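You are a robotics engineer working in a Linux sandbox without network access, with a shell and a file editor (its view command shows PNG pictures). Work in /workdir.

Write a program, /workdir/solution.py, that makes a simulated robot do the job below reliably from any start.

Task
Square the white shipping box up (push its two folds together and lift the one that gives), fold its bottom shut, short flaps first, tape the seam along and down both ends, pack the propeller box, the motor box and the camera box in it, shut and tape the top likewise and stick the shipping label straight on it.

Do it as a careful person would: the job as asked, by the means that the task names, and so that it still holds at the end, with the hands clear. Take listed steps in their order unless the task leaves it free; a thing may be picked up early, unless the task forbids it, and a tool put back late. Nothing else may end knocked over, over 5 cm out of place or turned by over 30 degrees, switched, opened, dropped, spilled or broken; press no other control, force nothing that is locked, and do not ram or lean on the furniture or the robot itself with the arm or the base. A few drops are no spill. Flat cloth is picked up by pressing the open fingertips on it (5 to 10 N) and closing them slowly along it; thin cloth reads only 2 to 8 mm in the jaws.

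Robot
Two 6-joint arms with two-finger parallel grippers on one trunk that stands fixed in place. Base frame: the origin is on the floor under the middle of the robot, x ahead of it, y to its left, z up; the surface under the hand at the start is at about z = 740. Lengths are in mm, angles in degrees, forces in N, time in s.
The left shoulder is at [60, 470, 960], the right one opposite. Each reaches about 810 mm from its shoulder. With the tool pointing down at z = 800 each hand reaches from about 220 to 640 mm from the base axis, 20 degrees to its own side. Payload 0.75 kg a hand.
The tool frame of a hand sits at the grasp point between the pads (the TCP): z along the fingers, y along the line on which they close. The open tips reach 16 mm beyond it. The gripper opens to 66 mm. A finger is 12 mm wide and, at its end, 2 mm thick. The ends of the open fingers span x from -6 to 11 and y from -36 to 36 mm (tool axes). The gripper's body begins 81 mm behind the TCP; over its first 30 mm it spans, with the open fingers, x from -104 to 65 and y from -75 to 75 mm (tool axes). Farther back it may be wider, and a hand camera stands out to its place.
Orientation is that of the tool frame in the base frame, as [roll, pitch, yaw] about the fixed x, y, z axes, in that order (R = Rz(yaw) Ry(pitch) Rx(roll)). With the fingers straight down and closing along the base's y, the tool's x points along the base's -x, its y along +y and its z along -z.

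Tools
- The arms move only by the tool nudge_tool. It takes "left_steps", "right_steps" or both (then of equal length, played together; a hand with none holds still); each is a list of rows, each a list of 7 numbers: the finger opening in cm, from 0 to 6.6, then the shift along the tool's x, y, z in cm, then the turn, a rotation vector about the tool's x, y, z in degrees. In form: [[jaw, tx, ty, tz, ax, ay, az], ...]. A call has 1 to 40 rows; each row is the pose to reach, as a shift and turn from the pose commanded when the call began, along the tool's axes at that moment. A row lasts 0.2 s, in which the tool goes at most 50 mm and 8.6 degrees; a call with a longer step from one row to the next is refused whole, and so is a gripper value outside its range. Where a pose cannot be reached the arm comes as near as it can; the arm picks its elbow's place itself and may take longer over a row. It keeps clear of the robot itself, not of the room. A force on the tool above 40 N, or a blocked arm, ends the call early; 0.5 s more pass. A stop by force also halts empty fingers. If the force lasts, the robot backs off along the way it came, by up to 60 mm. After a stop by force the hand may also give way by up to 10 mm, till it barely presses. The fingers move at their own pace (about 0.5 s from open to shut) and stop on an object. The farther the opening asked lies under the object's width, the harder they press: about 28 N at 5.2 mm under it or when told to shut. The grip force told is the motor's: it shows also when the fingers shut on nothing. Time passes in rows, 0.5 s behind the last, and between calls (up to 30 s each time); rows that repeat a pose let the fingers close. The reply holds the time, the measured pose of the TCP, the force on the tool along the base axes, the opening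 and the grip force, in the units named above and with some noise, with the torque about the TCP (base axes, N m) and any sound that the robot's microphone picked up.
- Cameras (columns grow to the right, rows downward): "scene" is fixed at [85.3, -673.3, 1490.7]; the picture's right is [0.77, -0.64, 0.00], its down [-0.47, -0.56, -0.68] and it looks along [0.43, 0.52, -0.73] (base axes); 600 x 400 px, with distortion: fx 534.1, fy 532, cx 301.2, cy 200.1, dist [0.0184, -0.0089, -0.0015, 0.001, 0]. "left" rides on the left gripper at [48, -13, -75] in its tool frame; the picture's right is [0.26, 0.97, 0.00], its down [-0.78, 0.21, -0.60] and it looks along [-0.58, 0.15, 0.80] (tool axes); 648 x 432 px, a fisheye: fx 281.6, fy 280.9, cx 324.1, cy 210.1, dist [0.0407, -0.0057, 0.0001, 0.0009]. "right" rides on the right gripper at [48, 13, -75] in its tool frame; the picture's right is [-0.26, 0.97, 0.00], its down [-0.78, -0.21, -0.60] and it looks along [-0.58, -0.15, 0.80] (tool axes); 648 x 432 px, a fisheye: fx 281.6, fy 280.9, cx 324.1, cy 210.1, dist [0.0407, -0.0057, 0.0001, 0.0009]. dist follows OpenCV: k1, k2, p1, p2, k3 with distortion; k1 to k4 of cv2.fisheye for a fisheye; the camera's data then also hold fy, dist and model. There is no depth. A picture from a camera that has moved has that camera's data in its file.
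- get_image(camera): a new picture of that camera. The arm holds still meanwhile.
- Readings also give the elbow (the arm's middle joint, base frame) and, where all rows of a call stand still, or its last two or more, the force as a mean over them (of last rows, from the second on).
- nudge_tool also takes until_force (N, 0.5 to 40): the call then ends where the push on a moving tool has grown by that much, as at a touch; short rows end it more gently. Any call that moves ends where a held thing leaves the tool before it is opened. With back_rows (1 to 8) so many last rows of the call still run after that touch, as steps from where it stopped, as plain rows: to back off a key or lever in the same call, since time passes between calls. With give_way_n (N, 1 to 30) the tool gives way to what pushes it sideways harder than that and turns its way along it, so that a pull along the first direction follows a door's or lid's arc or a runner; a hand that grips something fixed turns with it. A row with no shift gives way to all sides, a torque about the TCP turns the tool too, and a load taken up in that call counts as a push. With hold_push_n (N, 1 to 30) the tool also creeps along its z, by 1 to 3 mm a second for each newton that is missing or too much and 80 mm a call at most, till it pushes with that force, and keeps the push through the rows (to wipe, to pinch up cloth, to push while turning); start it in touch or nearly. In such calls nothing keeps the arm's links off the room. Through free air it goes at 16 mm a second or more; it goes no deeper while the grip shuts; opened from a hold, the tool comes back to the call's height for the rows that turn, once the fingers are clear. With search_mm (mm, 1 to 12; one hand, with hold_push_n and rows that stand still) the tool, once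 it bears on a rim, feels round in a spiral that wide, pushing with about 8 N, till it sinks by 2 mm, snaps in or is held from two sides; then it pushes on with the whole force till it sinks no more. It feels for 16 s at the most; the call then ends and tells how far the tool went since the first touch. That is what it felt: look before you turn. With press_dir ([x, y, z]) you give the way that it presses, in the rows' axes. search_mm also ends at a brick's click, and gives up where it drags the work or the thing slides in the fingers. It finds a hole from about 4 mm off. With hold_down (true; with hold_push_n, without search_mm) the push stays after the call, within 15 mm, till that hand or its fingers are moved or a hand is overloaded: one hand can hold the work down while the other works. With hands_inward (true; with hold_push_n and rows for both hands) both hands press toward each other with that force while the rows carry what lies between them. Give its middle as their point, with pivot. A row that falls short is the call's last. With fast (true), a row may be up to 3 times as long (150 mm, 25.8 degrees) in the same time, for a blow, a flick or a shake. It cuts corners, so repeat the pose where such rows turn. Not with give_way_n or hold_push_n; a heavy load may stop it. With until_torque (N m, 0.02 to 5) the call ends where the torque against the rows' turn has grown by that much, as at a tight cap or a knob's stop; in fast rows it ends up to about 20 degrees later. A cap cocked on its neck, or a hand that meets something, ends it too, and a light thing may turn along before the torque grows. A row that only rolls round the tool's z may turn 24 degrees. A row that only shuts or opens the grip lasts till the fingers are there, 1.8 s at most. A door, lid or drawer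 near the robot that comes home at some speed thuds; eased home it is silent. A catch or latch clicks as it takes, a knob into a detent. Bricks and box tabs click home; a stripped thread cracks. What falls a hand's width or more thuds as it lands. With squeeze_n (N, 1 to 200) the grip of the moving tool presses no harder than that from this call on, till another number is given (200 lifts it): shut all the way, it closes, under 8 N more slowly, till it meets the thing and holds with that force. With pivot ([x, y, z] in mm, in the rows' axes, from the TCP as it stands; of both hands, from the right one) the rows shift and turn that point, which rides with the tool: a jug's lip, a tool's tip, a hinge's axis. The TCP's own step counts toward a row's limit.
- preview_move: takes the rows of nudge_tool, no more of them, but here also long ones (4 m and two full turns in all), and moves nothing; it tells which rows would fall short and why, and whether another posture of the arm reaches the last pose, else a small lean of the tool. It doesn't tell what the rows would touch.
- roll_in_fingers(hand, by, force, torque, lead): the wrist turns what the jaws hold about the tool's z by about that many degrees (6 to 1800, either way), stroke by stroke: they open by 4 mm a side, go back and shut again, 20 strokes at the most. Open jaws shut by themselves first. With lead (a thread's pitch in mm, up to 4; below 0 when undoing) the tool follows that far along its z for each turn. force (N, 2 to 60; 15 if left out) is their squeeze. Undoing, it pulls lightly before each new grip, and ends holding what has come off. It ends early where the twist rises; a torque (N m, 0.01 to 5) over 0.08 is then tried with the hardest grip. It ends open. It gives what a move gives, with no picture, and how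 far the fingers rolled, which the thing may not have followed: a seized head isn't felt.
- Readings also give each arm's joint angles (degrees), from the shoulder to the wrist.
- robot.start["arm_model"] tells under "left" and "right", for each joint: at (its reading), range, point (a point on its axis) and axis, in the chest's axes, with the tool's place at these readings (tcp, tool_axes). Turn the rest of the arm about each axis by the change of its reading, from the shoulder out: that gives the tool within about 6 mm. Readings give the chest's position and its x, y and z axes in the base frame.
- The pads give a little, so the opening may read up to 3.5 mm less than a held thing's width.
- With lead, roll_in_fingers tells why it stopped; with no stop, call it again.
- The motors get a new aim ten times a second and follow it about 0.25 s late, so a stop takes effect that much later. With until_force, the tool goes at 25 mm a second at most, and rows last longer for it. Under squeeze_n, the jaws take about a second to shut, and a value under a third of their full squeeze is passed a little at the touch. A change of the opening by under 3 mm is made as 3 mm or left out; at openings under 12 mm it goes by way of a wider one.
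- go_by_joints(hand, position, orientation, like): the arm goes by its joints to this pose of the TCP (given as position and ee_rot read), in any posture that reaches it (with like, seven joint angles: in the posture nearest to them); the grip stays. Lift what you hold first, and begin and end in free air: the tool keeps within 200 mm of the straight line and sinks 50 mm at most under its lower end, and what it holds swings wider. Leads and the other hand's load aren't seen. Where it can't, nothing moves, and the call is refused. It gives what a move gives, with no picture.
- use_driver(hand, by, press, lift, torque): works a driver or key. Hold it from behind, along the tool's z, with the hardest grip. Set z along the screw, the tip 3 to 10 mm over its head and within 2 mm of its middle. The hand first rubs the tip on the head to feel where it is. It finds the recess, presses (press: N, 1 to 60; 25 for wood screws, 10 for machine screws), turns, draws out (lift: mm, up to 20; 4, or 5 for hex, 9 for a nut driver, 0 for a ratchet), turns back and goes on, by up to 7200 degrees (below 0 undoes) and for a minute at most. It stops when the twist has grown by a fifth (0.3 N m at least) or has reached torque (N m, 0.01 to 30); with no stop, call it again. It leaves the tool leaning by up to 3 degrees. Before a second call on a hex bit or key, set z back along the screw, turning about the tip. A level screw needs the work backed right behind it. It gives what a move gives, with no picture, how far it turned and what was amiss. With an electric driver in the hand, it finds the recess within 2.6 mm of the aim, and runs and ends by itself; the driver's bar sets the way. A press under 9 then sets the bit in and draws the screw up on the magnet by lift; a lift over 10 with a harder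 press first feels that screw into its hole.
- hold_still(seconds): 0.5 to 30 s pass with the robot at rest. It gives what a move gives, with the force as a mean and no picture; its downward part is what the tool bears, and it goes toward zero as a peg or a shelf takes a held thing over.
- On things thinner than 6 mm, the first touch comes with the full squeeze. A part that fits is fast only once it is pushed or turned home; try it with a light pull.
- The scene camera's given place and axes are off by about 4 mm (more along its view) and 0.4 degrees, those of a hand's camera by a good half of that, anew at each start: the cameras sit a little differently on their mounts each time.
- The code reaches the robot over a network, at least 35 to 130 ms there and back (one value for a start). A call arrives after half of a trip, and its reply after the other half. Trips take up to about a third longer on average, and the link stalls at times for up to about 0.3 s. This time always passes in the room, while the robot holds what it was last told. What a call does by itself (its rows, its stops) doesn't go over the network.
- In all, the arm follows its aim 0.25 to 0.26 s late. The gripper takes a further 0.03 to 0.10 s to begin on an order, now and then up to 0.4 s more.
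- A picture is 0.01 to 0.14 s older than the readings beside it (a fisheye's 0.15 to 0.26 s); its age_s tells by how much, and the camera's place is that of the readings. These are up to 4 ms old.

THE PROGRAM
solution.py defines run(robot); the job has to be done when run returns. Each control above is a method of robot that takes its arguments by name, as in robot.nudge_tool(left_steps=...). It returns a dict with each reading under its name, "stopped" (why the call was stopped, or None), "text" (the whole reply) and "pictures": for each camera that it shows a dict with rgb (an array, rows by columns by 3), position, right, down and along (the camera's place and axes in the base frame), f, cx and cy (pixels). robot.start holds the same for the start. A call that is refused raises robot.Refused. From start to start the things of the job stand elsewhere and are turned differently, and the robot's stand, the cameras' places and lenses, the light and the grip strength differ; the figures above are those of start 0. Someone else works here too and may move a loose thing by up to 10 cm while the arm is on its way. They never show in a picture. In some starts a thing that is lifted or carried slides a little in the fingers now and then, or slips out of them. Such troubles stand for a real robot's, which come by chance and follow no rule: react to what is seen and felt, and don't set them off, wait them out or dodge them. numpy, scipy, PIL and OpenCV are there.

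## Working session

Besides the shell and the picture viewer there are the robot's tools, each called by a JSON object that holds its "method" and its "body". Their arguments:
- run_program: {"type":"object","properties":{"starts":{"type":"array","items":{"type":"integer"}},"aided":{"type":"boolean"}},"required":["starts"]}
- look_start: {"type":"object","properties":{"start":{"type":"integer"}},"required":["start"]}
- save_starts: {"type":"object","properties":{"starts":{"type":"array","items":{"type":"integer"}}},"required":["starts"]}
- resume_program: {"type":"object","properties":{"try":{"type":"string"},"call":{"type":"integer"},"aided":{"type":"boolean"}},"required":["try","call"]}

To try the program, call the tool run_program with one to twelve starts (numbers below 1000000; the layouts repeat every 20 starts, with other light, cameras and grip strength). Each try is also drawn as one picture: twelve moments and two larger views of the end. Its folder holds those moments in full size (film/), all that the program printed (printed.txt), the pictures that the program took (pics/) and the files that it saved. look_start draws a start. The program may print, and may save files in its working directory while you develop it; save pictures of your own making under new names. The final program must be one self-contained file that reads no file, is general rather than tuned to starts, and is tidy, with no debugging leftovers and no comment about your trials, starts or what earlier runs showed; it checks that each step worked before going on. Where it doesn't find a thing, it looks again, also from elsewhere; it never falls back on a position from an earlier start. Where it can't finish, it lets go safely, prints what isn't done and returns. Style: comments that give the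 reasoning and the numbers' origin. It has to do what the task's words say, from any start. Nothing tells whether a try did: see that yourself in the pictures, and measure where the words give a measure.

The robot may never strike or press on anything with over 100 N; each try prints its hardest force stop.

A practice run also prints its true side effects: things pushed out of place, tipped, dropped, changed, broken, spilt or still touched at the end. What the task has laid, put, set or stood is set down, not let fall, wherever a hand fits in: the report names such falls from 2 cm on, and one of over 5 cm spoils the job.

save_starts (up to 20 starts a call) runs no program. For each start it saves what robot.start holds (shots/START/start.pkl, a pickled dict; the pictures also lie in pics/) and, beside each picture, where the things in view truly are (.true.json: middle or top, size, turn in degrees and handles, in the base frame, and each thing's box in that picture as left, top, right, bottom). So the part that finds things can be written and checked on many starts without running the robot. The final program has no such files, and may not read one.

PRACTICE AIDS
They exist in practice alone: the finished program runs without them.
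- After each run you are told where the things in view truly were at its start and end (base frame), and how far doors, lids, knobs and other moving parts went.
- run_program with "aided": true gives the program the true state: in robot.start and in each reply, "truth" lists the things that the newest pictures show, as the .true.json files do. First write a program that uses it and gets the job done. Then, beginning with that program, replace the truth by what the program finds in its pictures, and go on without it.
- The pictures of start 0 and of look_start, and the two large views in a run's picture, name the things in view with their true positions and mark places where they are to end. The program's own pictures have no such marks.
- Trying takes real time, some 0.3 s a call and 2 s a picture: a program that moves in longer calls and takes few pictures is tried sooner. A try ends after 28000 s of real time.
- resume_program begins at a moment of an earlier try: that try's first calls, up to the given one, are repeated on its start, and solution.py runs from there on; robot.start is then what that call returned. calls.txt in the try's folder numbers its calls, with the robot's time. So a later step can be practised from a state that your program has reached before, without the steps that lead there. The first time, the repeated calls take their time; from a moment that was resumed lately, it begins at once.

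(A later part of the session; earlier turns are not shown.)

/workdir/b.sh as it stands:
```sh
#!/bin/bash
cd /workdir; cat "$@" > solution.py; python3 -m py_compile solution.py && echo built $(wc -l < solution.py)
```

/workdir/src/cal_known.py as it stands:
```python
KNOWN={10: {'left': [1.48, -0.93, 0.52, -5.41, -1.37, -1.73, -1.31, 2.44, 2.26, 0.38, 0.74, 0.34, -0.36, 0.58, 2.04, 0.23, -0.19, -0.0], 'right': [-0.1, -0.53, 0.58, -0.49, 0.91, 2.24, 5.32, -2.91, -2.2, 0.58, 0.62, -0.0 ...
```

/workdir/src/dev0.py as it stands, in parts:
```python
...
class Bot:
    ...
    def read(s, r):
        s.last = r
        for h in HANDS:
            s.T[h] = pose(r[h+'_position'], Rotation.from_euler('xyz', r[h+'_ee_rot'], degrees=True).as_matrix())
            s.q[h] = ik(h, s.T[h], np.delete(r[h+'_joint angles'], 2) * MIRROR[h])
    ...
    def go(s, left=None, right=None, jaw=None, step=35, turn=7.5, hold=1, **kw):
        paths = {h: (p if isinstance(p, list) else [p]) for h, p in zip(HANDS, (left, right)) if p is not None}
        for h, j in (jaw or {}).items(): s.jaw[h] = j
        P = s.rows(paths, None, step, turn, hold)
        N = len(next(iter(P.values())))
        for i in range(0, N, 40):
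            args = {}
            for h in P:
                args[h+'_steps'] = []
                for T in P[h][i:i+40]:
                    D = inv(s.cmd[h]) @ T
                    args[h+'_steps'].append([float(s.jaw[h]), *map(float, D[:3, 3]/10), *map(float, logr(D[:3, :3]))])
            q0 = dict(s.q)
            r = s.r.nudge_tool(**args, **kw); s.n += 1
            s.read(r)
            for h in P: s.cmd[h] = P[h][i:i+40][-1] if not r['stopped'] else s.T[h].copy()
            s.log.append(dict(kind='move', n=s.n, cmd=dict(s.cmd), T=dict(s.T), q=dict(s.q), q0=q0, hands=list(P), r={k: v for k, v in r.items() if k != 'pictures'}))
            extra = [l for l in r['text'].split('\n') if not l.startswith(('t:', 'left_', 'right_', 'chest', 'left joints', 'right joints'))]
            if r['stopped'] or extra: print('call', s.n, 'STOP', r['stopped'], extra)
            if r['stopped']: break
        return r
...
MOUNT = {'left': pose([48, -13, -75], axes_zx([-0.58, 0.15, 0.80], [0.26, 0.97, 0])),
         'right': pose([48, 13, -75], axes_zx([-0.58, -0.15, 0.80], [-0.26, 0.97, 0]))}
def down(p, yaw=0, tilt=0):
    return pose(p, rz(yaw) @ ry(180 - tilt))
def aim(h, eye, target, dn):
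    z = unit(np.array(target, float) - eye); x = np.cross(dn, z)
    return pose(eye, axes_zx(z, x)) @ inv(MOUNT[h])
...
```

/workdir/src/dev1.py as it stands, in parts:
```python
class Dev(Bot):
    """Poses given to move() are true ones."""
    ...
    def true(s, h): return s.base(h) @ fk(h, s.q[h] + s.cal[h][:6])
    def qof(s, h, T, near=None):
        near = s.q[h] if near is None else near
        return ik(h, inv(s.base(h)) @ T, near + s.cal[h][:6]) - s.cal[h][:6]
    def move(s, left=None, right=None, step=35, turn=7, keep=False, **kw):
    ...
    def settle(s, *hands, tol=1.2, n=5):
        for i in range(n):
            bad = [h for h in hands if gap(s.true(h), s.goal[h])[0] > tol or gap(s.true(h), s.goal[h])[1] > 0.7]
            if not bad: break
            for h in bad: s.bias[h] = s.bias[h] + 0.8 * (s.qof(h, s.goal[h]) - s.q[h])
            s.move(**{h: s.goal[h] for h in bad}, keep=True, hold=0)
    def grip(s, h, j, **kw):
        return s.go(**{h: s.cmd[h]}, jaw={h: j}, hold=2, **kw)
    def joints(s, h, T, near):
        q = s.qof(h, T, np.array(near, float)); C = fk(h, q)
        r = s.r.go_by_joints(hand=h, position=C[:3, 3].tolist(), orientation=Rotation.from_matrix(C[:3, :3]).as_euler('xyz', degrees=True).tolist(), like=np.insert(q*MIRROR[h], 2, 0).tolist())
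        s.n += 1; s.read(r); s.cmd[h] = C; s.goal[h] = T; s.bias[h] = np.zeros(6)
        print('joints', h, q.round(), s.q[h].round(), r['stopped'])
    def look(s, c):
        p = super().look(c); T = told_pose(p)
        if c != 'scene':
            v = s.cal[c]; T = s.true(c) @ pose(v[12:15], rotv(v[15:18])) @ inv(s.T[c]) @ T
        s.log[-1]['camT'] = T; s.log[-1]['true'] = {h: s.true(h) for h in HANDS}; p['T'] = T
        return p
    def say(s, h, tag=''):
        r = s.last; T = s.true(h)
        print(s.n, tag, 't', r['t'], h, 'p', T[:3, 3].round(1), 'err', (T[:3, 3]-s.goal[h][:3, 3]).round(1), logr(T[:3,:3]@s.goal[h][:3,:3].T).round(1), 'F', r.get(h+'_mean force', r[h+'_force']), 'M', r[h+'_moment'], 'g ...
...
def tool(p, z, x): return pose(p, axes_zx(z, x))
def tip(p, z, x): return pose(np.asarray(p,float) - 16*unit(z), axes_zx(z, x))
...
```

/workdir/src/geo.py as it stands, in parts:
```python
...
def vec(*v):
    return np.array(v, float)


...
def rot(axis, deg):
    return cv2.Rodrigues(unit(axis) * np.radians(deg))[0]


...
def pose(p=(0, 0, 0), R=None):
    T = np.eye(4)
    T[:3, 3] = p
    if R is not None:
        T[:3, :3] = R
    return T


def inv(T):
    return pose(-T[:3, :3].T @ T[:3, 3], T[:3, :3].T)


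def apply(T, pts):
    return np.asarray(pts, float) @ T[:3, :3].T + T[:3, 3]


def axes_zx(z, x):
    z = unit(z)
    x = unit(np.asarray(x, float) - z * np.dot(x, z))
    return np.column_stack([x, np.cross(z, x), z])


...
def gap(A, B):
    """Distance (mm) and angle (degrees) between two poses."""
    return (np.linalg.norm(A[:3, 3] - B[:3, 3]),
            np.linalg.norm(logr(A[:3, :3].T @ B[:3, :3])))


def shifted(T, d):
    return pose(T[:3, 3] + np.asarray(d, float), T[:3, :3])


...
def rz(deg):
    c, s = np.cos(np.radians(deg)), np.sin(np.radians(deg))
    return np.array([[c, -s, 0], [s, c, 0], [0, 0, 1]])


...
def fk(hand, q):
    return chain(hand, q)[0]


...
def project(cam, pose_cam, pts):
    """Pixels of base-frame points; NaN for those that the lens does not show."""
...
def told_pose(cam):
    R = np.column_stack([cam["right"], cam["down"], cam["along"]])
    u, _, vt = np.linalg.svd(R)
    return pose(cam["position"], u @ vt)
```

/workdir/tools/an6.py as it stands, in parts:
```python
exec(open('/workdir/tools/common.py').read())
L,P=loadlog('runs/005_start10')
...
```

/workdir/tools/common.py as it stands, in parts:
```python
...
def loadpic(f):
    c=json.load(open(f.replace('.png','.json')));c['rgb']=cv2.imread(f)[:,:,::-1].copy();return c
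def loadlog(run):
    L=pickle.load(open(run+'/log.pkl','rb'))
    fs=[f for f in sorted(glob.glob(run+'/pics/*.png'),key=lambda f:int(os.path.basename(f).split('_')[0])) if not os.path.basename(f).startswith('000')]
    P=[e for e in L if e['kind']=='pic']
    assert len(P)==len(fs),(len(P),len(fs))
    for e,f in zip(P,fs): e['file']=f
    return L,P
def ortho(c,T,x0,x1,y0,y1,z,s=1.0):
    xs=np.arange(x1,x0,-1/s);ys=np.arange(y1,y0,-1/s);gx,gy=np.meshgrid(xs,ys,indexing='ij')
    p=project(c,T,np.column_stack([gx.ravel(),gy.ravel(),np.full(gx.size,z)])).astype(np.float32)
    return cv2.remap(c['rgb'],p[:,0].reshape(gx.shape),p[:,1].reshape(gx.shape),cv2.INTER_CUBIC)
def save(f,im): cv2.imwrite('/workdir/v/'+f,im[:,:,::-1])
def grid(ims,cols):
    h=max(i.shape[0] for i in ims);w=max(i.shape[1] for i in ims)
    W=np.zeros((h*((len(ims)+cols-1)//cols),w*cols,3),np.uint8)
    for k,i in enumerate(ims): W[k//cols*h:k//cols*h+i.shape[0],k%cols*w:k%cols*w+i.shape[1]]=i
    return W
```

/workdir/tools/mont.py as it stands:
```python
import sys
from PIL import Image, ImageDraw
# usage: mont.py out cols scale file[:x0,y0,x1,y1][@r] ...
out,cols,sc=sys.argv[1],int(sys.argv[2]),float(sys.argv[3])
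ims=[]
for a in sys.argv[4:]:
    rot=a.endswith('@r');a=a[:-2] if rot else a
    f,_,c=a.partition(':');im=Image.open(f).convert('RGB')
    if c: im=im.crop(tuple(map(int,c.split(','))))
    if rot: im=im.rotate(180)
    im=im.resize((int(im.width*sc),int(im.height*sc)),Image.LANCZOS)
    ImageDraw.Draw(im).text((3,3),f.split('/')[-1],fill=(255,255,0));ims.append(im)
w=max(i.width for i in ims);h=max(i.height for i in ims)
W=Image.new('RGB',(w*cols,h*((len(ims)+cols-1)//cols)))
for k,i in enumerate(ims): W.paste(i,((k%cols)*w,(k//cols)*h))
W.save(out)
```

View /workdir/v/a.png

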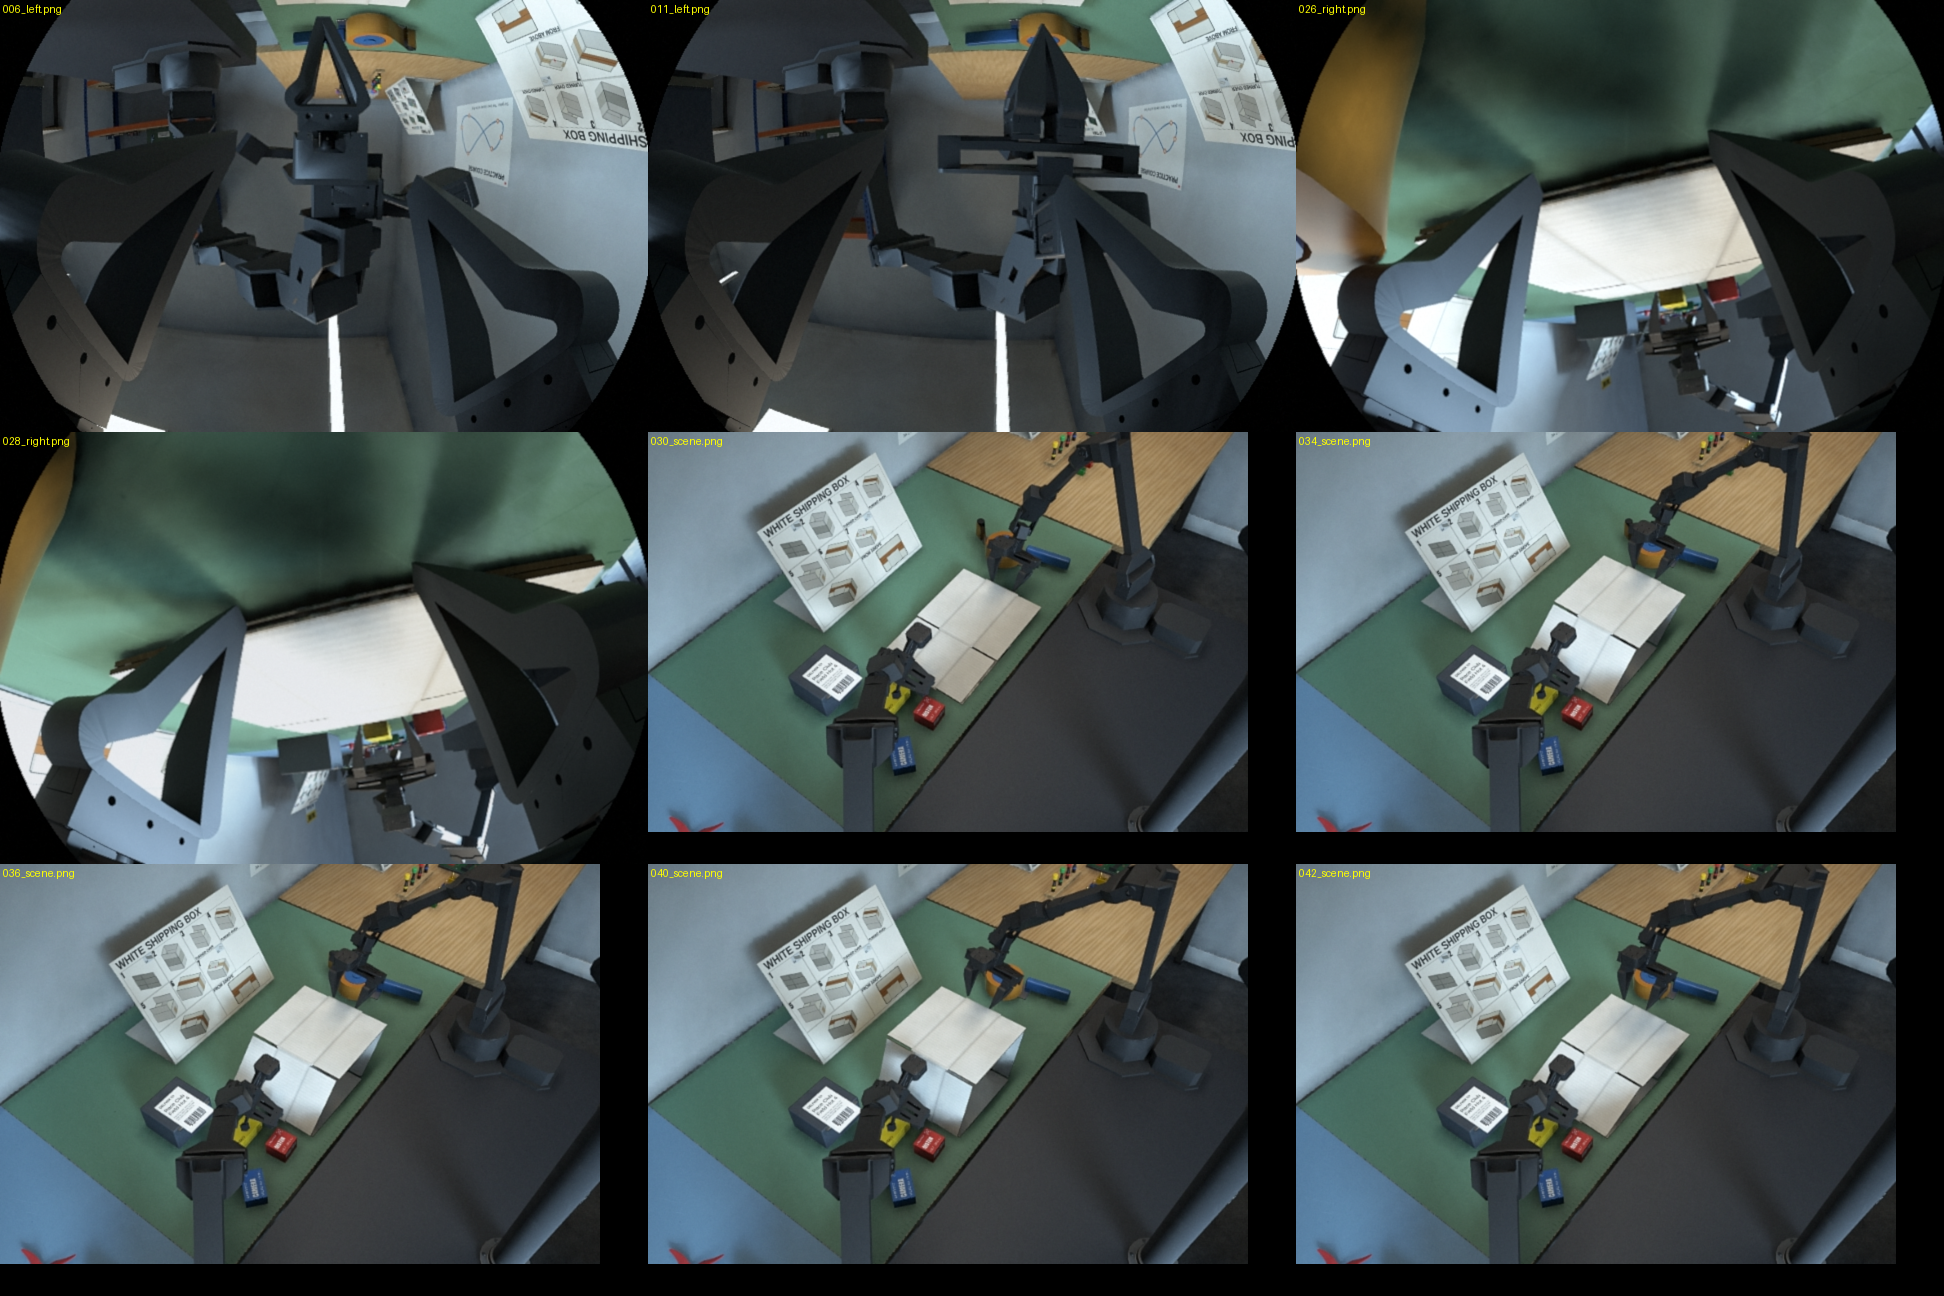

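```bash
cd /workdir && cat > tools/an7.py <<'EOF'
exec(open('/workdir/tools/common.py').read())
L,P=loadlog('runs/006_start10')
def view(e,f,x0,x1,y0,y1,s):
    c=loadpic(e['file']);G=e['true']['right'];xs=np.arange(x0,x1,1/s);ys=np.arange(y0,y1,1/s);gx,gy=np.meshgrid(xs,ys)
    p=project(c,e['camT'],apply(G,f(gx.ravel(),gy.ravel()))).astype(np.float32)
    im=cv2.remap(c['rgb'],p[:,0].reshape(gx.shape),p[:,1].reshape(gx.shape),cv2.INTER_CUBIC);im=(255*(im/255.)**0.55).astype(np.uint8)
    for x in range(x0//20*20+20,x1,20):
        cv2.putText(im,str(x),(int((x-x0)*s)-8,10),0,0.33,(255,255,0))
        for y in range(y0//20*20+20,y1,20): cv2.circle(im,(int((x-x0)*s),int((y-y0)*s)),1,(255,0,255),-1)
    for y in range(y0//20*20+20,y1,20): cv2.putText(im,str(y),(0,int((y-y0)*s)+3),0,0.33,(255,255,0))
    print(apply(inv(G),e['camT'][:3,3]));return im
save('a.png',grid([view(P[0],lambda a,b:np.column_stack([a,0*a,b]),-170,130,-260,40,2.7),view(P[1],lambda a,b:np.column_stack([0*a,a,b]),-150,150,-260,40,2.7)],2))
EOF
python3 tools/an7.py
```

```text
[  1.68 208.3  -74.24]
[-209.94   60.31  -76.22]
```

View /workdir/v/a.png

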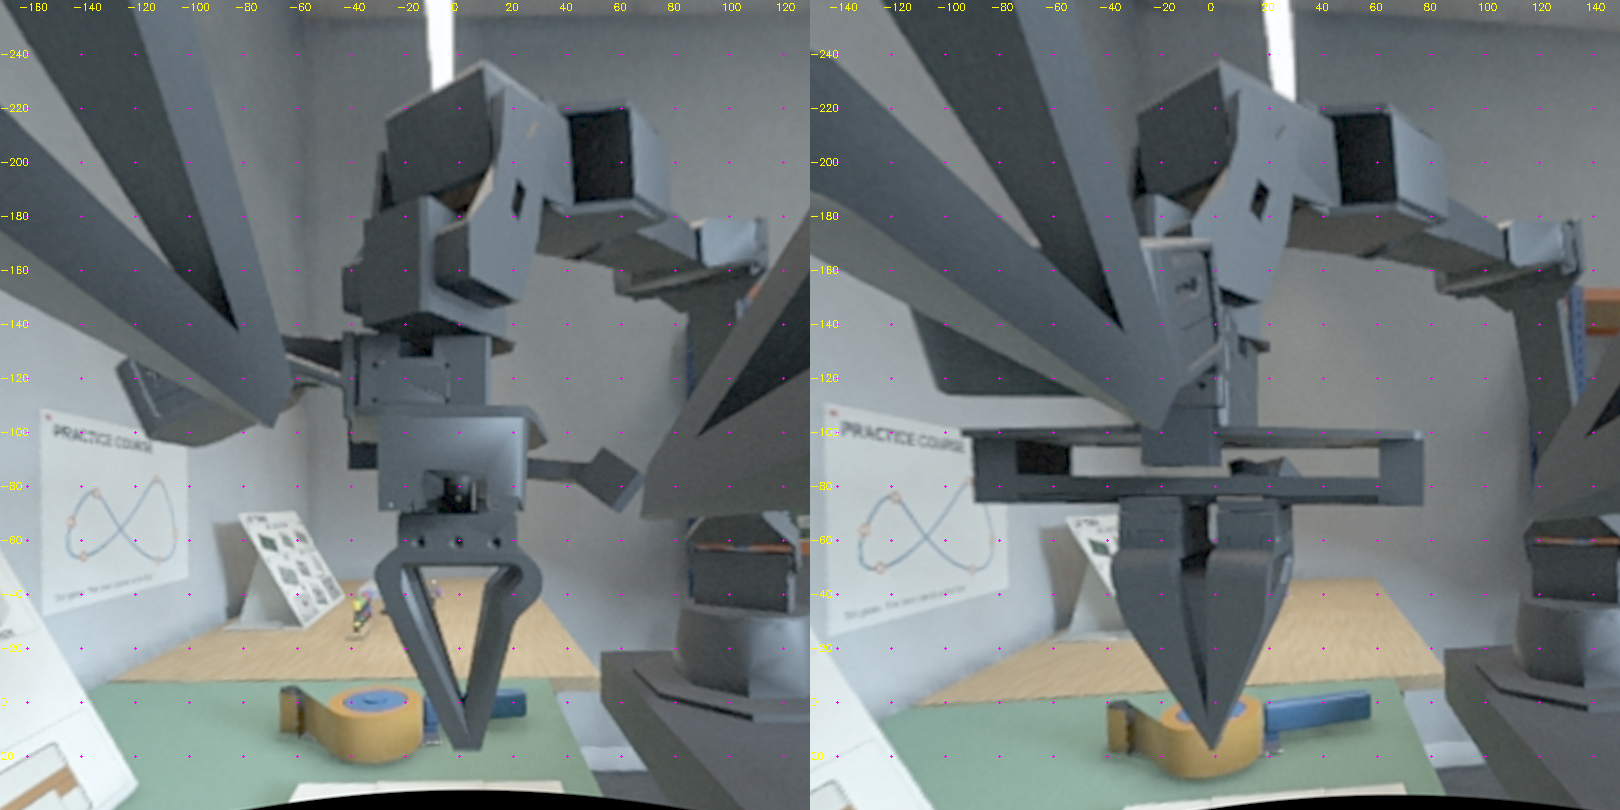

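```bash
cd /workdir
python3 - <<'EOF'
import re
p='/workdir/src/dev0.py';s=open(p).read()
s=s.replace("'left joints', 'right joints'))]","'left joints', 'right joints', 'stops so far', 'stopped in'))]").replace("print('call', s.n, 'STOP', r['stopped'], extra)","print('call', s.n, 'STOP', (r['stopped'] or '')[:110], extra)")
open(p,'w').write(s)
EOF
cat >> src/dev1.py <<'EOF'
def view(h, eye, tgt, dn=-Z, off=-14):
    eye = np.array(eye, float); P = aim(h, eye, tgt, dn)
    return pose(eye, (P @ MOUNT[h])[:3, :3] @ rot(X, off)) @ inv(MOUNT[h])
def gunpose(p, az, phi):
    """roller centre at p, travel azimuth az, the surface below at angle phi in the gun"""
    t = rz(az) @ X
    return pose(p, np.column_stack([-Z, -t, np.cross(Z, t)]) @ rz(-phi))
EOF
cat > src/e4.py <<'EOF'
GR = pose([-184, 33.5, -8], axes_zx(-Z, X))   # tool in roller frame
def run(robot):
    b = Dev(robot, KNOWN[10])
    G0 = pose([419,-566,769], rz(10)) @ pose([137,-51,0])
    b.move(left=view('left', [380,60,900], [400,-200,790], vec(0,-1,-1)))
    P = G0 @ GR
    b.move(right=down([350,-500,950]))
    b.joints('right', shifted(P,[0,0,120]), [-20,0,100,0,80,145])
    b.move(right=shifted(P,[0,0,50])); b.settle('right'); b.look('right')
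    b.move(right=P, step=10); b.settle('right'); b.say('right')
    b.grip('right', 0); b.say('right'); b.look('right')
    def gun(tag):
        b.look('scene'); g = b.truth.get('blue tape gun'); 
        if g: print(tag, g['centre'], g['yaw'], g['tilt'], g['size'], 'in tool', apply(inv(b.true('right')), g['centre']).round(1), apply(inv(b.true('right')), g['handles'][0]).round(1))
    gun('gripped')
    b.move(right=shifted(P,[0,0,150]), step=12, hold=3); b.say('right'); gun('lifted'); b.look('right')
    Q = gunpose([470,-200,800], 180, -30) @ GR
    print(b.qof('right', Q, np.array([30,0,120,-60,-70,60.])).round(), b.qof('right', Q, np.array([30,0,120,100,70,-100.])).round())
    b.joints('right', shifted(Q,[0,0,60]), [10,0,120,100,70,-100]); gun('turned')
    b.move(right=Q, hold=3); b.say('right'); b.look('left'); gun('at')
    b.save()
EOF
./b.sh src/geo.py src/dev0.py src/cal_known.py src/dev1.py src/e4.py
```

```text
built 323
```

{"method": "run_program", "body": {"starts": [10], "aided": true}}

```text
start 10: the program crashed; ended at 22 s after 18 calls; force stops 0; side effects: parcel gun is still touched; parcel props is still touched; parcel gun does not stay where it was left; picture: runs/007_start10/film.png
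truly, at the start (base frame, mm): white shipping box middle [383.0, -180.0, 742.0], turned -90.0 degrees; propeller box middle [393.0, 55.0, 755.0], turned -88.0 degrees; white shipping box inside top [338.0, -180.0, 818.0], turned -90.0 degrees; motor box middle [300.0, 5.0, 760.0], turned -86.0 degrees; camera box middle [284.0, 125.0, 757.0], turned -41.0 degrees; shipping label middle [515.0, 85.0, 815.0], turned -90.0 degrees; white shipping box back wall middle [383.0, -330.0, 751.0], turned to 178.0 degrees (shut 90.0, open 0.0); white shipping box back bottom flap middle [294.0, -330.0, 751.0], turned to 0.0 degrees (shut 90.0, open 0.0); white shipping box back top flap middle [472.0, -330.0, 751.0], turned to 0.0 degrees (shut 90.0, open 0.0); white shipping box left wall middle [383.0, -145.0, 748.0], turned to 2.0 degrees (shut 90.0, open 0.0); white shipping box front bottom flap middle [294.0, -180.0, 742.0], turned to 0.0 degrees (shut 90.0, open 0.0); white shipping box front top flap middle [472.0, -180.0, 742.0], turned to 0.0 degrees (shut 90.0, open 0.0); white shipping box left bottom flap middle [298.0, -145.0, 748.0], turned to 0.0 degrees (shut 90.0, open 0.0); white shipping box left top flap middle [468.0, -145.0, 748.0], turned to 0.0 degrees (shut 90.0, open 0.0); blue tape gun middle [419.0, -566.0, 769.0], turned 10.0 degrees; label feeder middle [541.0, 85.0, 777.0], turned -90.0 degrees
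truly, at the end (base frame, mm): white shipping box middle [383.0, -180.0, 742.0], turned -90.0 degrees; propeller box middle [402.0, 29.0, 755.0], turned -82.0 degrees; white shipping box inside top [338.0, -180.0, 818.0], turned -90.0 degrees; motor box middle [300.0, 5.0, 760.0], turned -86.0 degrees; camera box middle [284.0, 125.0, 757.0], turned -41.0 degrees; shipping label middle [515.0, 85.0, 815.0], turned -90.0 degrees; blue tape gun middle [412.0, -560.0, 891.0], turned 10.0 degrees; white shipping box left wall middle [383.0, -145.0, 748.0], turned to 2.0 degrees (shut 90.0, open 0.0); white shipping box left top flap middle [468.0, -145.0, 748.0], turned to 0.0 degrees (shut 90.0, open 0.0); white shipping box left bottom flap middle [298.0, -145.0, 748.0], turned to 0.0 degrees (shut 90.0, open 0.0); label feeder middle [541.0, 85.0, 777.0], turned -90.0 degrees; white shipping box front top flap middle [472.0, -180.0, 742.0], turned to 0.0 degrees (shut 90.0, open 0.0); white shipping box front bottom flap middle [294.0, -180.0, 742.0], turned to 0.0 degrees (shut 90.0, open 0.0); white shipping box right bottom flap middle [298.0, -365.0, 744.0], turned to -0.0 degrees (shut 90.0, open 0.0); white shipping box back wall middle [383.0, -330.0, 751.0], turned to 178.0 degrees (shut 90.0, open 0.0); white shipping box back bottom flap middle [294.0, -330.0, 751.0], turned to 0.0 degrees (shut 90.0, open 0.0)
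truly, parts that move: white shipping box back wall turns from 90 (shut) to 0 (open) degrees: 178 at the start, 178 to 178 on the way, 178 at the end; white shipping box back bottom flap turns from 90 (shut) to 0 (open) degrees: 0 at the start, 0 to 0 on the way, 0 at the end; white shipping box back top flap turns from 90 (shut) to 0 (open) degrees: 0 at the start, 0 to 0 on the way, 0 at the end; white shipping box left wall turns from 90 (shut) to 0 (open) degrees: 2 at the start, 2 to 2 on the way, 2 at the end; white shipping box front bottom flap turns from 90 (shut) to 0 (open) degrees: 0 at the start, 0 to 0 on the way, 0 at the end; white shipping box front top flap turns from 90 (shut) to 0 (open) degrees: 0 at the start, 0 to 0 on the way, 0 at the end; white shipping box left bottom flap turns from 90 (shut) to 0 (open) degrees: 0 at the start, 0 to 0 on the way, 0 at the end; white shipping box left top flap turns from 90 (shut) to 0 (open) degrees: 0 at the start, 0 to 0 on the way, 0 at the end
joints right [-21.   5. 119.   0.  54. 147.] [-20.   5. 119.   0.  55. 147.] None
11  t 16.3 right p [ 376.7 -591.8  761.3] err [ 0.9 -0.4  0.3] [ 0.  -0.2  0.2] F [3.2, -1.0, 5.0] M [0.06, 0.26, 0.06] gap 65.9 0.0
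12  t 17.7 right p [ 376.4 -591.9  761.1] err [ 0.6 -0.5  0.1] [ 0.  -0.2  0.1] F [2.59, -0.28, 5.8] M [0.16, 0.29, 0.03] gap 22.0 31.6
gripped [419.0, -564.0, 769.0] 9.0 0 [307.0, 125.0, 58.0] in tool [ 46.9 -19.9  -7.7] [-47.5  -3.3  -8. ]
15  t 21.8 right p [ 368.7 -589.4  892.1] err [ -7.    2.  -18.9] [1.1 3.  0.1] F [-0.5, -0.59, -12.18] M [-0.17, 0.0, 0.01] gap 22.0 31.8
lifted [412.0, -560.0, 891.0] 10.0 12 [307.0, 125.0, 58.0] in tool [ 47.8 -21.4  -0.7] [-44.7  -3.6 -15.7]
[ 14.  22. 120. -79. -82.   5.] [  14.   22.  120.  101.   80. -175.]
Traceback (most recent call last):
  File "solution.py", line 321, in run
    b.joints('right', shifted(Q,[0,0,60]), [10,0,120,100,70,-100]); gun('turned')
    ~~~~~~~~^^^^^^^^^^^^^^^^^^^^^^^^^^^^^^^^^^^^^^^^^^^^^^^^^^^^^^
  File "solution.py", line 277, in joints
    r = s.r.go_by_joints(hand=h, position=C[:3, 3].tolist(), orientation=Rotation.from_matrix(C[:3, :3]).as_euler('xyz', degrees=True).tolist(), like=np.insert(q*MIRROR[h], 2, 0).tolist())
Refused: it found no way there; nothing moved
```

```bash
cd /workdir && P=runs/007_start10/pics; F=($(ls $P/*.png | grep -v /000)); python3 tools/mont.py v/a.png 3 0.9 ${F[@]}
```

```text
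(no output)
```

View /workdir/v/a.png

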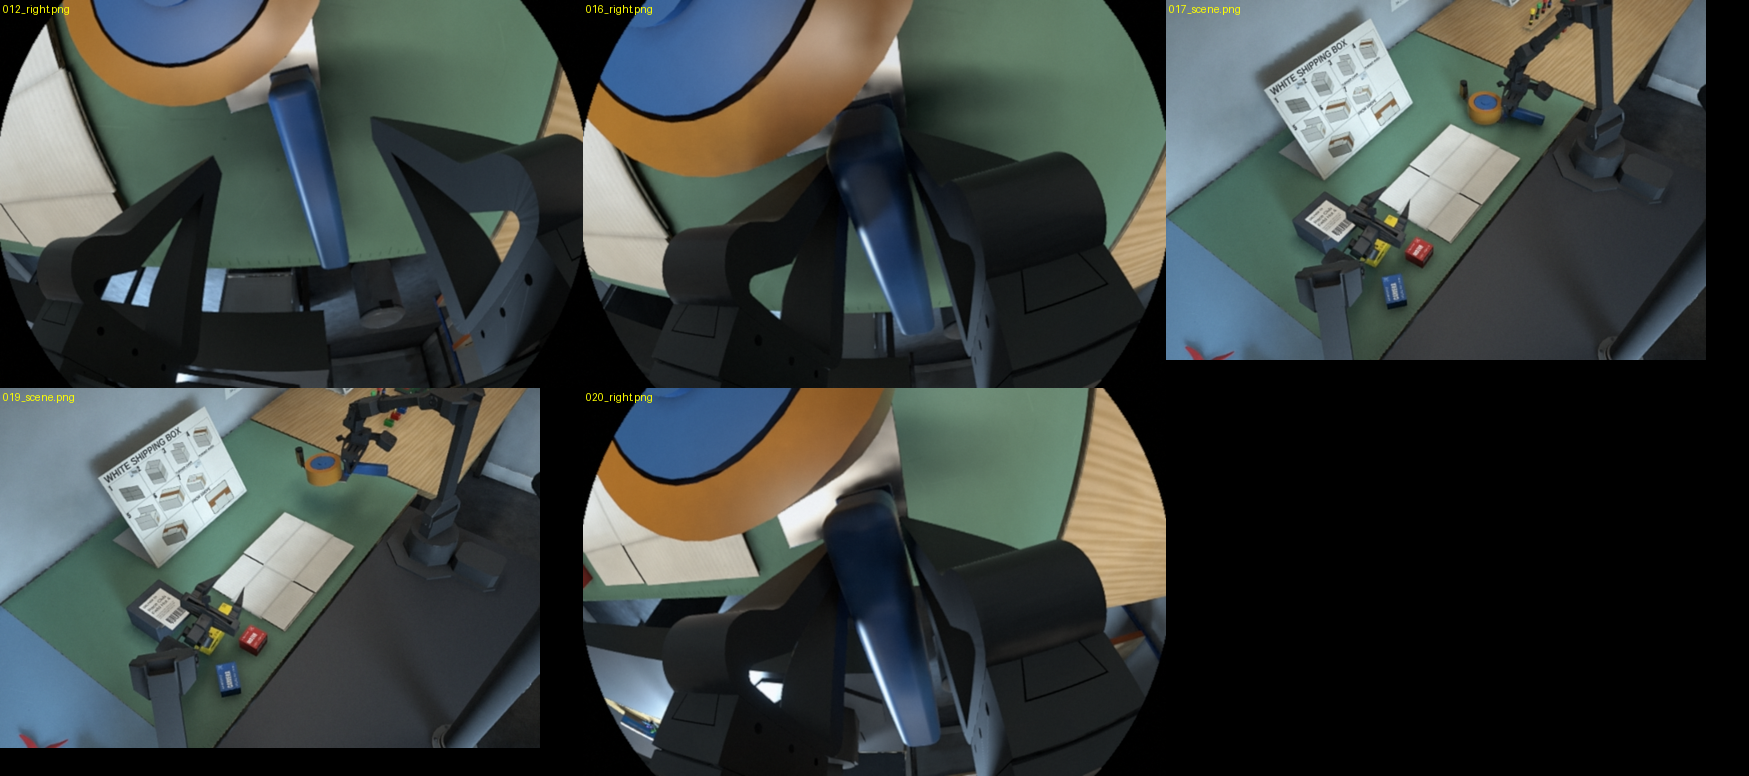

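```bash
cd /workdir && python3 - <<'EOF'
p='/workdir/src/dev1.py';s=open(p).read()
s=s.replace("    def look(s, c):","""    def jmove(s, h, T, near, step=30, turn=6, **kw):
        q1 = s.qof(h, T, np.array(near, float)); q0 = s.q[h]
        n = int(np.abs(q1-q0).max()/3)+1
        while True:
            C = [fk(h, q0+(q1-q0)*k/n) for k in range(n+1)]
            if max(max(np.array(gap(a, c))/[step, turn]) for a, c in zip(C, C[1:])) < 1: break
            n += 2
        r = s.go(**{h: C[1:]}, step=49, turn=8.5, **kw); s.goal[h] = T; s.bias[h] = np.zeros(6)
        print('jmove', h, q1.round(), s.q[h].round(), r['stopped'])
    def look(s, c):""")
s+='''
def gun(b, tag):
    b.look('scene'); g = b.truth.get('blue tape gun')
    if g: print(b.n, tag, g['centre'], g['yaw'], g['tilt'], 'in tool', apply(inv(b.true('right')), g['centre']).round(1), apply(inv(b.true('right')), g['handles'][0]).round(1))
    for k, v in b.truth.items():
        if 'tape' in k and 'gun' not in k: print(v)
'''
open(p,'w').write(s)
EOF
cat > src/e4.py <<'EOF'
GR = pose([-176, 34.5, -9], axes_zx(-Z, X))   # tool in roller frame
def run(robot):
    b = Dev(robot, KNOWN[10])
    G0 = pose([419,-566,769], rz(10)) @ pose([137,-51,0])
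    P = G0 @ GR
    b.move(right=down([350,-500,950]))
    b.jmove('right', shifted(P,[0,0,120]), [-20,0,100,0,80,145])
    b.move(right=shifted(P,[0,0,50]), jaw={'right':4.0}); b.settle('right')
    b.move(right=P, step=10); b.settle('right'); b.say('right')
    b.grip('right', 0); b.say('right'); b.look('right')
    gun(b,'gripped')
    b.move(right=shifted(P,[0,0,150]), step=8, hold=3); b.say('right'); gun(b,'lifted')
    robot.hold_still(seconds=5); gun(b,'5s')
    b.move(right=shifted(P,[0,0,120]), step=8, hold=3); b.say('right'); gun(b,'lowered')
    Q = gunpose([470,-200,800], 180, -30) @ GR
    b.jmove('right', down([400,-450,1000],180), [0,0,100,0,80,175])
    b.jmove('right', shifted(Q,[0,0,60]), [14,22,120,-79,-82,5]); gun(b,'turned')
    b.move(right=Q, hold=3); b.say('right'); b.look('right')
    b.move(left=view('left', [400,20,960], [430,-200,790], vec(0,-1,0)))
    b.look('left'); gun(b,'at')
    b.save()
EOF
./b.sh src/geo.py src/dev0.py src/cal_known.py src/dev1.py src/e4.py
```

```text
built 338
```

{"method": "run_program", "body": {"starts": [10], "aided": true}}

```text
start 10: the program ran to its end; ended at 56 s after 26 calls; force stops 0; side effects: parcel gun is still touched; picture: runs/008_start10/film.png
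truly, at the start (base frame, mm): white shipping box middle [383.0, -180.0, 742.0], turned -90.0 degrees; propeller box middle [393.0, 55.0, 755.0], turned -88.0 degrees; white shipping box inside top [338.0, -180.0, 818.0], turned -90.0 degrees; motor box middle [300.0, 5.0, 760.0], turned -86.0 degrees; camera box middle [284.0, 125.0, 757.0], turned -41.0 degrees; shipping label middle [515.0, 85.0, 815.0], turned -90.0 degrees; white shipping box back wall middle [383.0, -330.0, 751.0], turned to 178.0 degrees (shut 90.0, open 0.0); white shipping box back bottom flap middle [294.0, -330.0, 751.0], turned to 0.0 degrees (shut 90.0, open 0.0); white shipping box back top flap middle [472.0, -330.0, 751.0], turned to 0.0 degrees (shut 90.0, open 0.0); white shipping box left wall middle [383.0, -145.0, 748.0], turned to 2.0 degrees (shut 90.0, open 0.0); white shipping box front bottom flap middle [294.0, -180.0, 742.0], turned to 0.0 degrees (shut 90.0, open 0.0); white shipping box front top flap middle [472.0, -180.0, 742.0], turned to 0.0 degrees (shut 90.0, open 0.0); white shipping box left bottom flap middle [298.0, -145.0, 748.0], turned to 0.0 degrees (shut 90.0, open 0.0); white shipping box left top flap middle [468.0, -145.0, 748.0], turned to 0.0 degrees (shut 90.0, open 0.0); blue tape gun middle [419.0, -566.0, 769.0], turned 10.0 degrees; label feeder middle [541.0, 85.0, 777.0], turned -90.0 degrees
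truly, at the end (base frame, mm): white shipping box middle [383.0, -180.0, 742.0], turned -90.0 degrees; propeller box middle [393.0, 55.0, 755.0], turned -88.0 degrees; white shipping box inside top [338.0, -180.0, 818.0], turned -90.0 degrees; motor box middle [300.0, 5.0, 760.0], turned -86.0 degrees; camera box middle [284.0, 125.0, 757.0], turned -41.0 degrees; shipping label middle [515.0, 85.0, 815.0], turned -90.0 degrees; blue tape gun middle [444.0, -211.0, 945.0], turned 4.0 degrees; white shipping box left wall middle [383.0, -145.0, 748.0], turned to 2.0 degrees (shut 90.0, open 0.0); white shipping box left top flap middle [468.0, -145.0, 748.0], turned to 0.0 degrees (shut 90.0, open 0.0); white shipping box left bottom flap middle [298.0, -145.0, 748.0], turned to 0.0 degrees (shut 90.0, open 0.0); white shipping box front top flap middle [472.0, -180.0, 742.0], turned to 0.0 degrees (shut 90.0, open 0.0); white shipping box front bottom flap middle [294.0, -180.0, 742.0], turned to 0.0 degrees (shut 90.0, open 0.0); label feeder middle [541.0, 85.0, 777.0], turned -90.0 degrees; white shipping box back wall middle [383.0, -330.0, 751.0], turned to 178.0 degrees (shut 90.0, open 0.0); white shipping box back top flap middle [472.0, -330.0, 751.0], turned to 0.0 degrees (shut 90.0, open 0.0); white shipping box back bottom flap middle [294.0, -330.0, 751.0], turned to 0.0 degrees (shut 90.0, open 0.0)
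truly, parts that move: white shipping box back wall turns from 90 (shut) to 0 (open) degrees: 178 at the start, 178 to 178 on the way, 178 at the end; white shipping box back bottom flap turns from 90 (shut) to 0 (open) degrees: 0 at the start, 0 to 0 on the way, 0 at the end; white shipping box back top flap turns from 90 (shut) to 0 (open) degrees: 0 at the start, 0 to 0 on the way, 0 at the end; white shipping box left wall turns from 90 (shut) to 0 (open) degrees: 2 at the start, 2 to 2 on the way, 2 at the end; white shipping box front bottom flap turns from 90 (shut) to 0 (open) degrees: 0 at the start, 0 to 0 on the way, 0 at the end; white shipping box front top flap turns from 90 (shut) to 0 (open) degrees: 0 at the start, 0 to 0 on the way, 0 at the end; white shipping box left bottom flap turns from 90 (shut) to 0 (open) degrees: 0 at the start, 0 to 0 on the way, 0 at the end; white shipping box left top flap turns from 90 (shut) to 0 (open) degrees: 0 at the start, 0 to 0 on the way, 0 at the end
jmove right [-20.   6. 118.   0.  55. 148.] [-20.   6. 118.   1.  55. 147.] None
8  t 19.5 right p [ 383.4 -588.5  759.4] err [-0.   0.5 -0.6] [-0.  -0.1  0.1] F [4.9, -0.7, 2.8] M [0.15, 0.26, -0.1] gap 40.0 0.0
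9  t 21.1 right p [ 382.5 -588.3  759.3] err [-0.9  0.7 -0.7] [-0.1  0.1 -0.4] F [2.37, -0.64, 3.7] M [0.38, 0.39, -0.1] gap 22.0 32.0
11 gripped [420.0, -562.0, 769.0] 9.0 0 in tool [ 41.3 -19.7  -9.9] [-52.6  -4.1  -9.6]
12  t 26.4 right p [ 378.9 -585.   894.4] err [ -4.5   4.1 -15.6] [ 1.5  2.5 -0. ] F [-0.22, -0.52, -12.21] M [-0.17, -0.04, -0.04] gap 22.0 32.1
13 lifted [416.0, -557.0, 902.0] 10.0 3 in tool [ 41.  -21.4  -8.5] [-52.5  -4.4 -10.5]
14 5s [417.0, -558.0, 905.0] 10.0 3 in tool [ 41.7 -20.3 -11.5] [-51.7  -3.3 -12.5]
15  t 34.2 right p [ 385.4 -587.2  881. ] err [2.  1.9 1. ] [0.6 0.  0.1] F [1.87, -0.68, 1.49] M [-0.15, 0.51, 0.03] gap 22.0 31.2
16 lowered [422.0, -559.0, 890.0] 10.0 1 in tool [ 41.  -21.4  -8.7] [-52.5  -4.5 -10. ]
call 17 STOP  ['right hand out of reach, approached as far as the arm can: row 11 (row 11: joint 6 at its end (1 is at the shoulder); short by 16.0 mm and 1.0 degrees)']
jmove right [  5.  -3. 105.  -0.  77. 182.] [ -0.  -0. 108.   1.  73. 175.] None
jmove right [ 14.  15. 117. -81. -81.  14.] [   9.   17.  118.   95.   85. -167.] None
20 turned [438.0, -211.0, 992.0] 7.0 91 in tool [ 37.1 -18.1   3.2] [-56.5   0.2   1.1]
WARN 20 right [  14.   19.  118.  100.   80. -171.] [  14.   24.  119.  101.   81. -176.] [ 412. -191.  970.]
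call 21 STOP  ['right hand out of reach, approached as far as the arm can: row 2 (row 2: joint 6 at its end (1 is at the shoulder); short by 17.0 mm and 0.0 degrees)']
21  t 50.9 right p [ 410.8 -215.2  970.5] err [ -1.1 -24.2   0.8] [-0.1  0.7  2.4] F [3.7, -0.6, 0.3] M [0.15, 0.26, 0.28] gap 22.0 31.7
25 at [444.0, -211.0, 945.0] 4.0 90 in tool [ 37.4 -17.9   2.7] [-56.1  -0.    1.1]
```

```bash
cd /workdir && cat > tools/last.sh <<'EOF'
#!/bin/bash
# last.sh cols scale [python slice]  -> v/a.png of latest run's pictures
R=$(ls -d /workdir/runs/*_start* | tail -1); F=$(python3 -c "
import glob,os
f=sorted([x for x in glob.glob('$R/pics/*.png') if not os.path.basename(x).startswith('000')],key=lambda f:int(os.path.basename(f).split('_')[0]))
print(' '.join(${3:-f}))"); python3 /workdir/tools/mont.py /workdir/v/a.png $1 $2 $F
EOF
chmod +x tools/last.sh; tools/last.sh 2 1.1 "f[-4:]"
```

```text
(no output)
```

View /workdir/v/a.png

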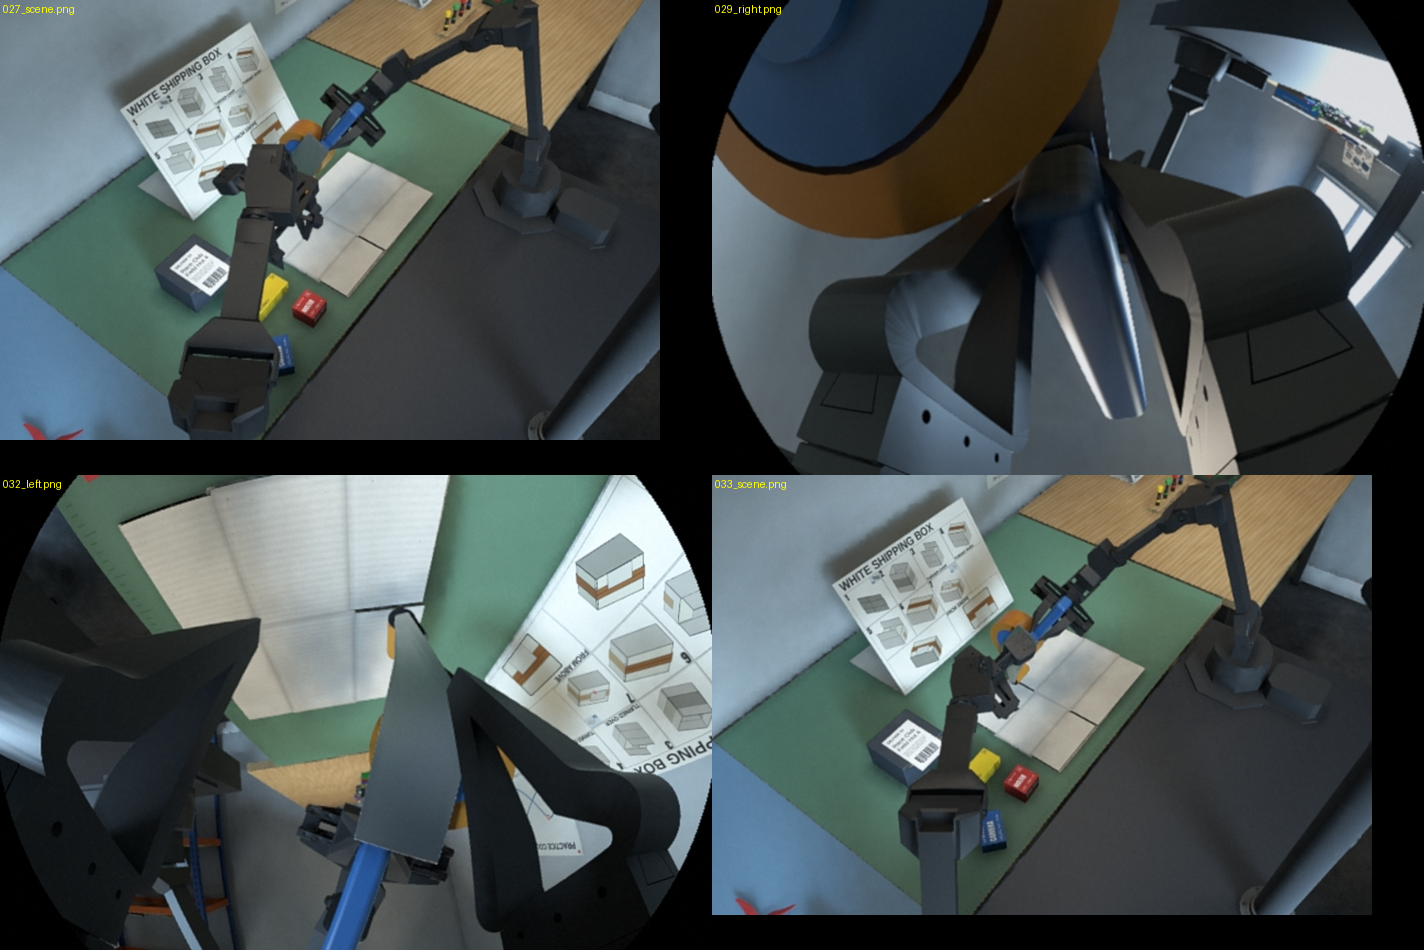

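```bash
cd /workdir && python3 - <<'EOF'
exec(open('/workdir/tools/common.py').read())
L,P=loadlog('runs/008_start10')
R=[e for e in P if e['cam']=='right']
a,b=[loadpic(e['file'])['rgb'] for e in R[:2]]
g=lambda a:(255*(a/255.)**0.6).astype(np.uint8)
e=cv2.Canny(g(a),40,90);v=g(b);v[e>0]=(255,0,255)
save('a.png',grid([g(a),v],2))
EOF
```

```text
(no output)
```

View /workdir/v/a.png

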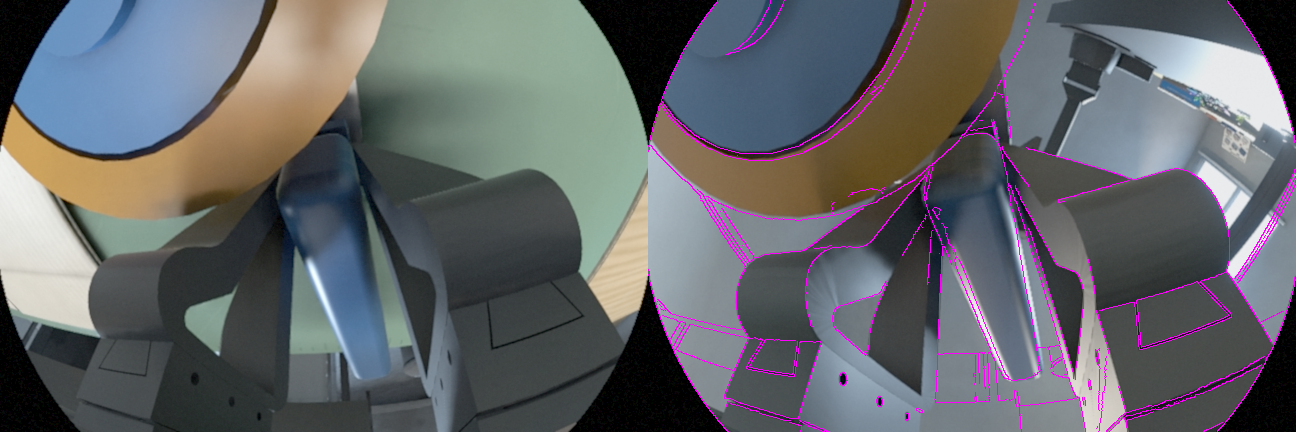

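```bash
cd /workdir
python3 - <<'EOF'
exec(open('/workdir/tools/common.py').read())
ims=[]
for s,z in ((2,833),(4,833),(9,833),(8,833),(2,740),(4,740),(9,740),(8,740)):
    c=loadpic(f'shots/{s}/pics/000_scene.png');im=ortho(c,told_pose(c),-100,900,-800,600,z,0.33)
    im=(255*(im/255.)**0.6).astype(np.uint8)
    for x in range(-100,900,100):
        cv2.putText(im,str(x),(0,int((900-x)*.33)+3),0,.33,(255,255,0))
        for y in range(-800,600,100): cv2.circle(im,(int((600-y)*.33),int((900-x)*.33)),1,(255,0,255),-1)
    ims.append(im)
save('a.png',grid(ims,4))
EOF
```

```text
(no output)
```

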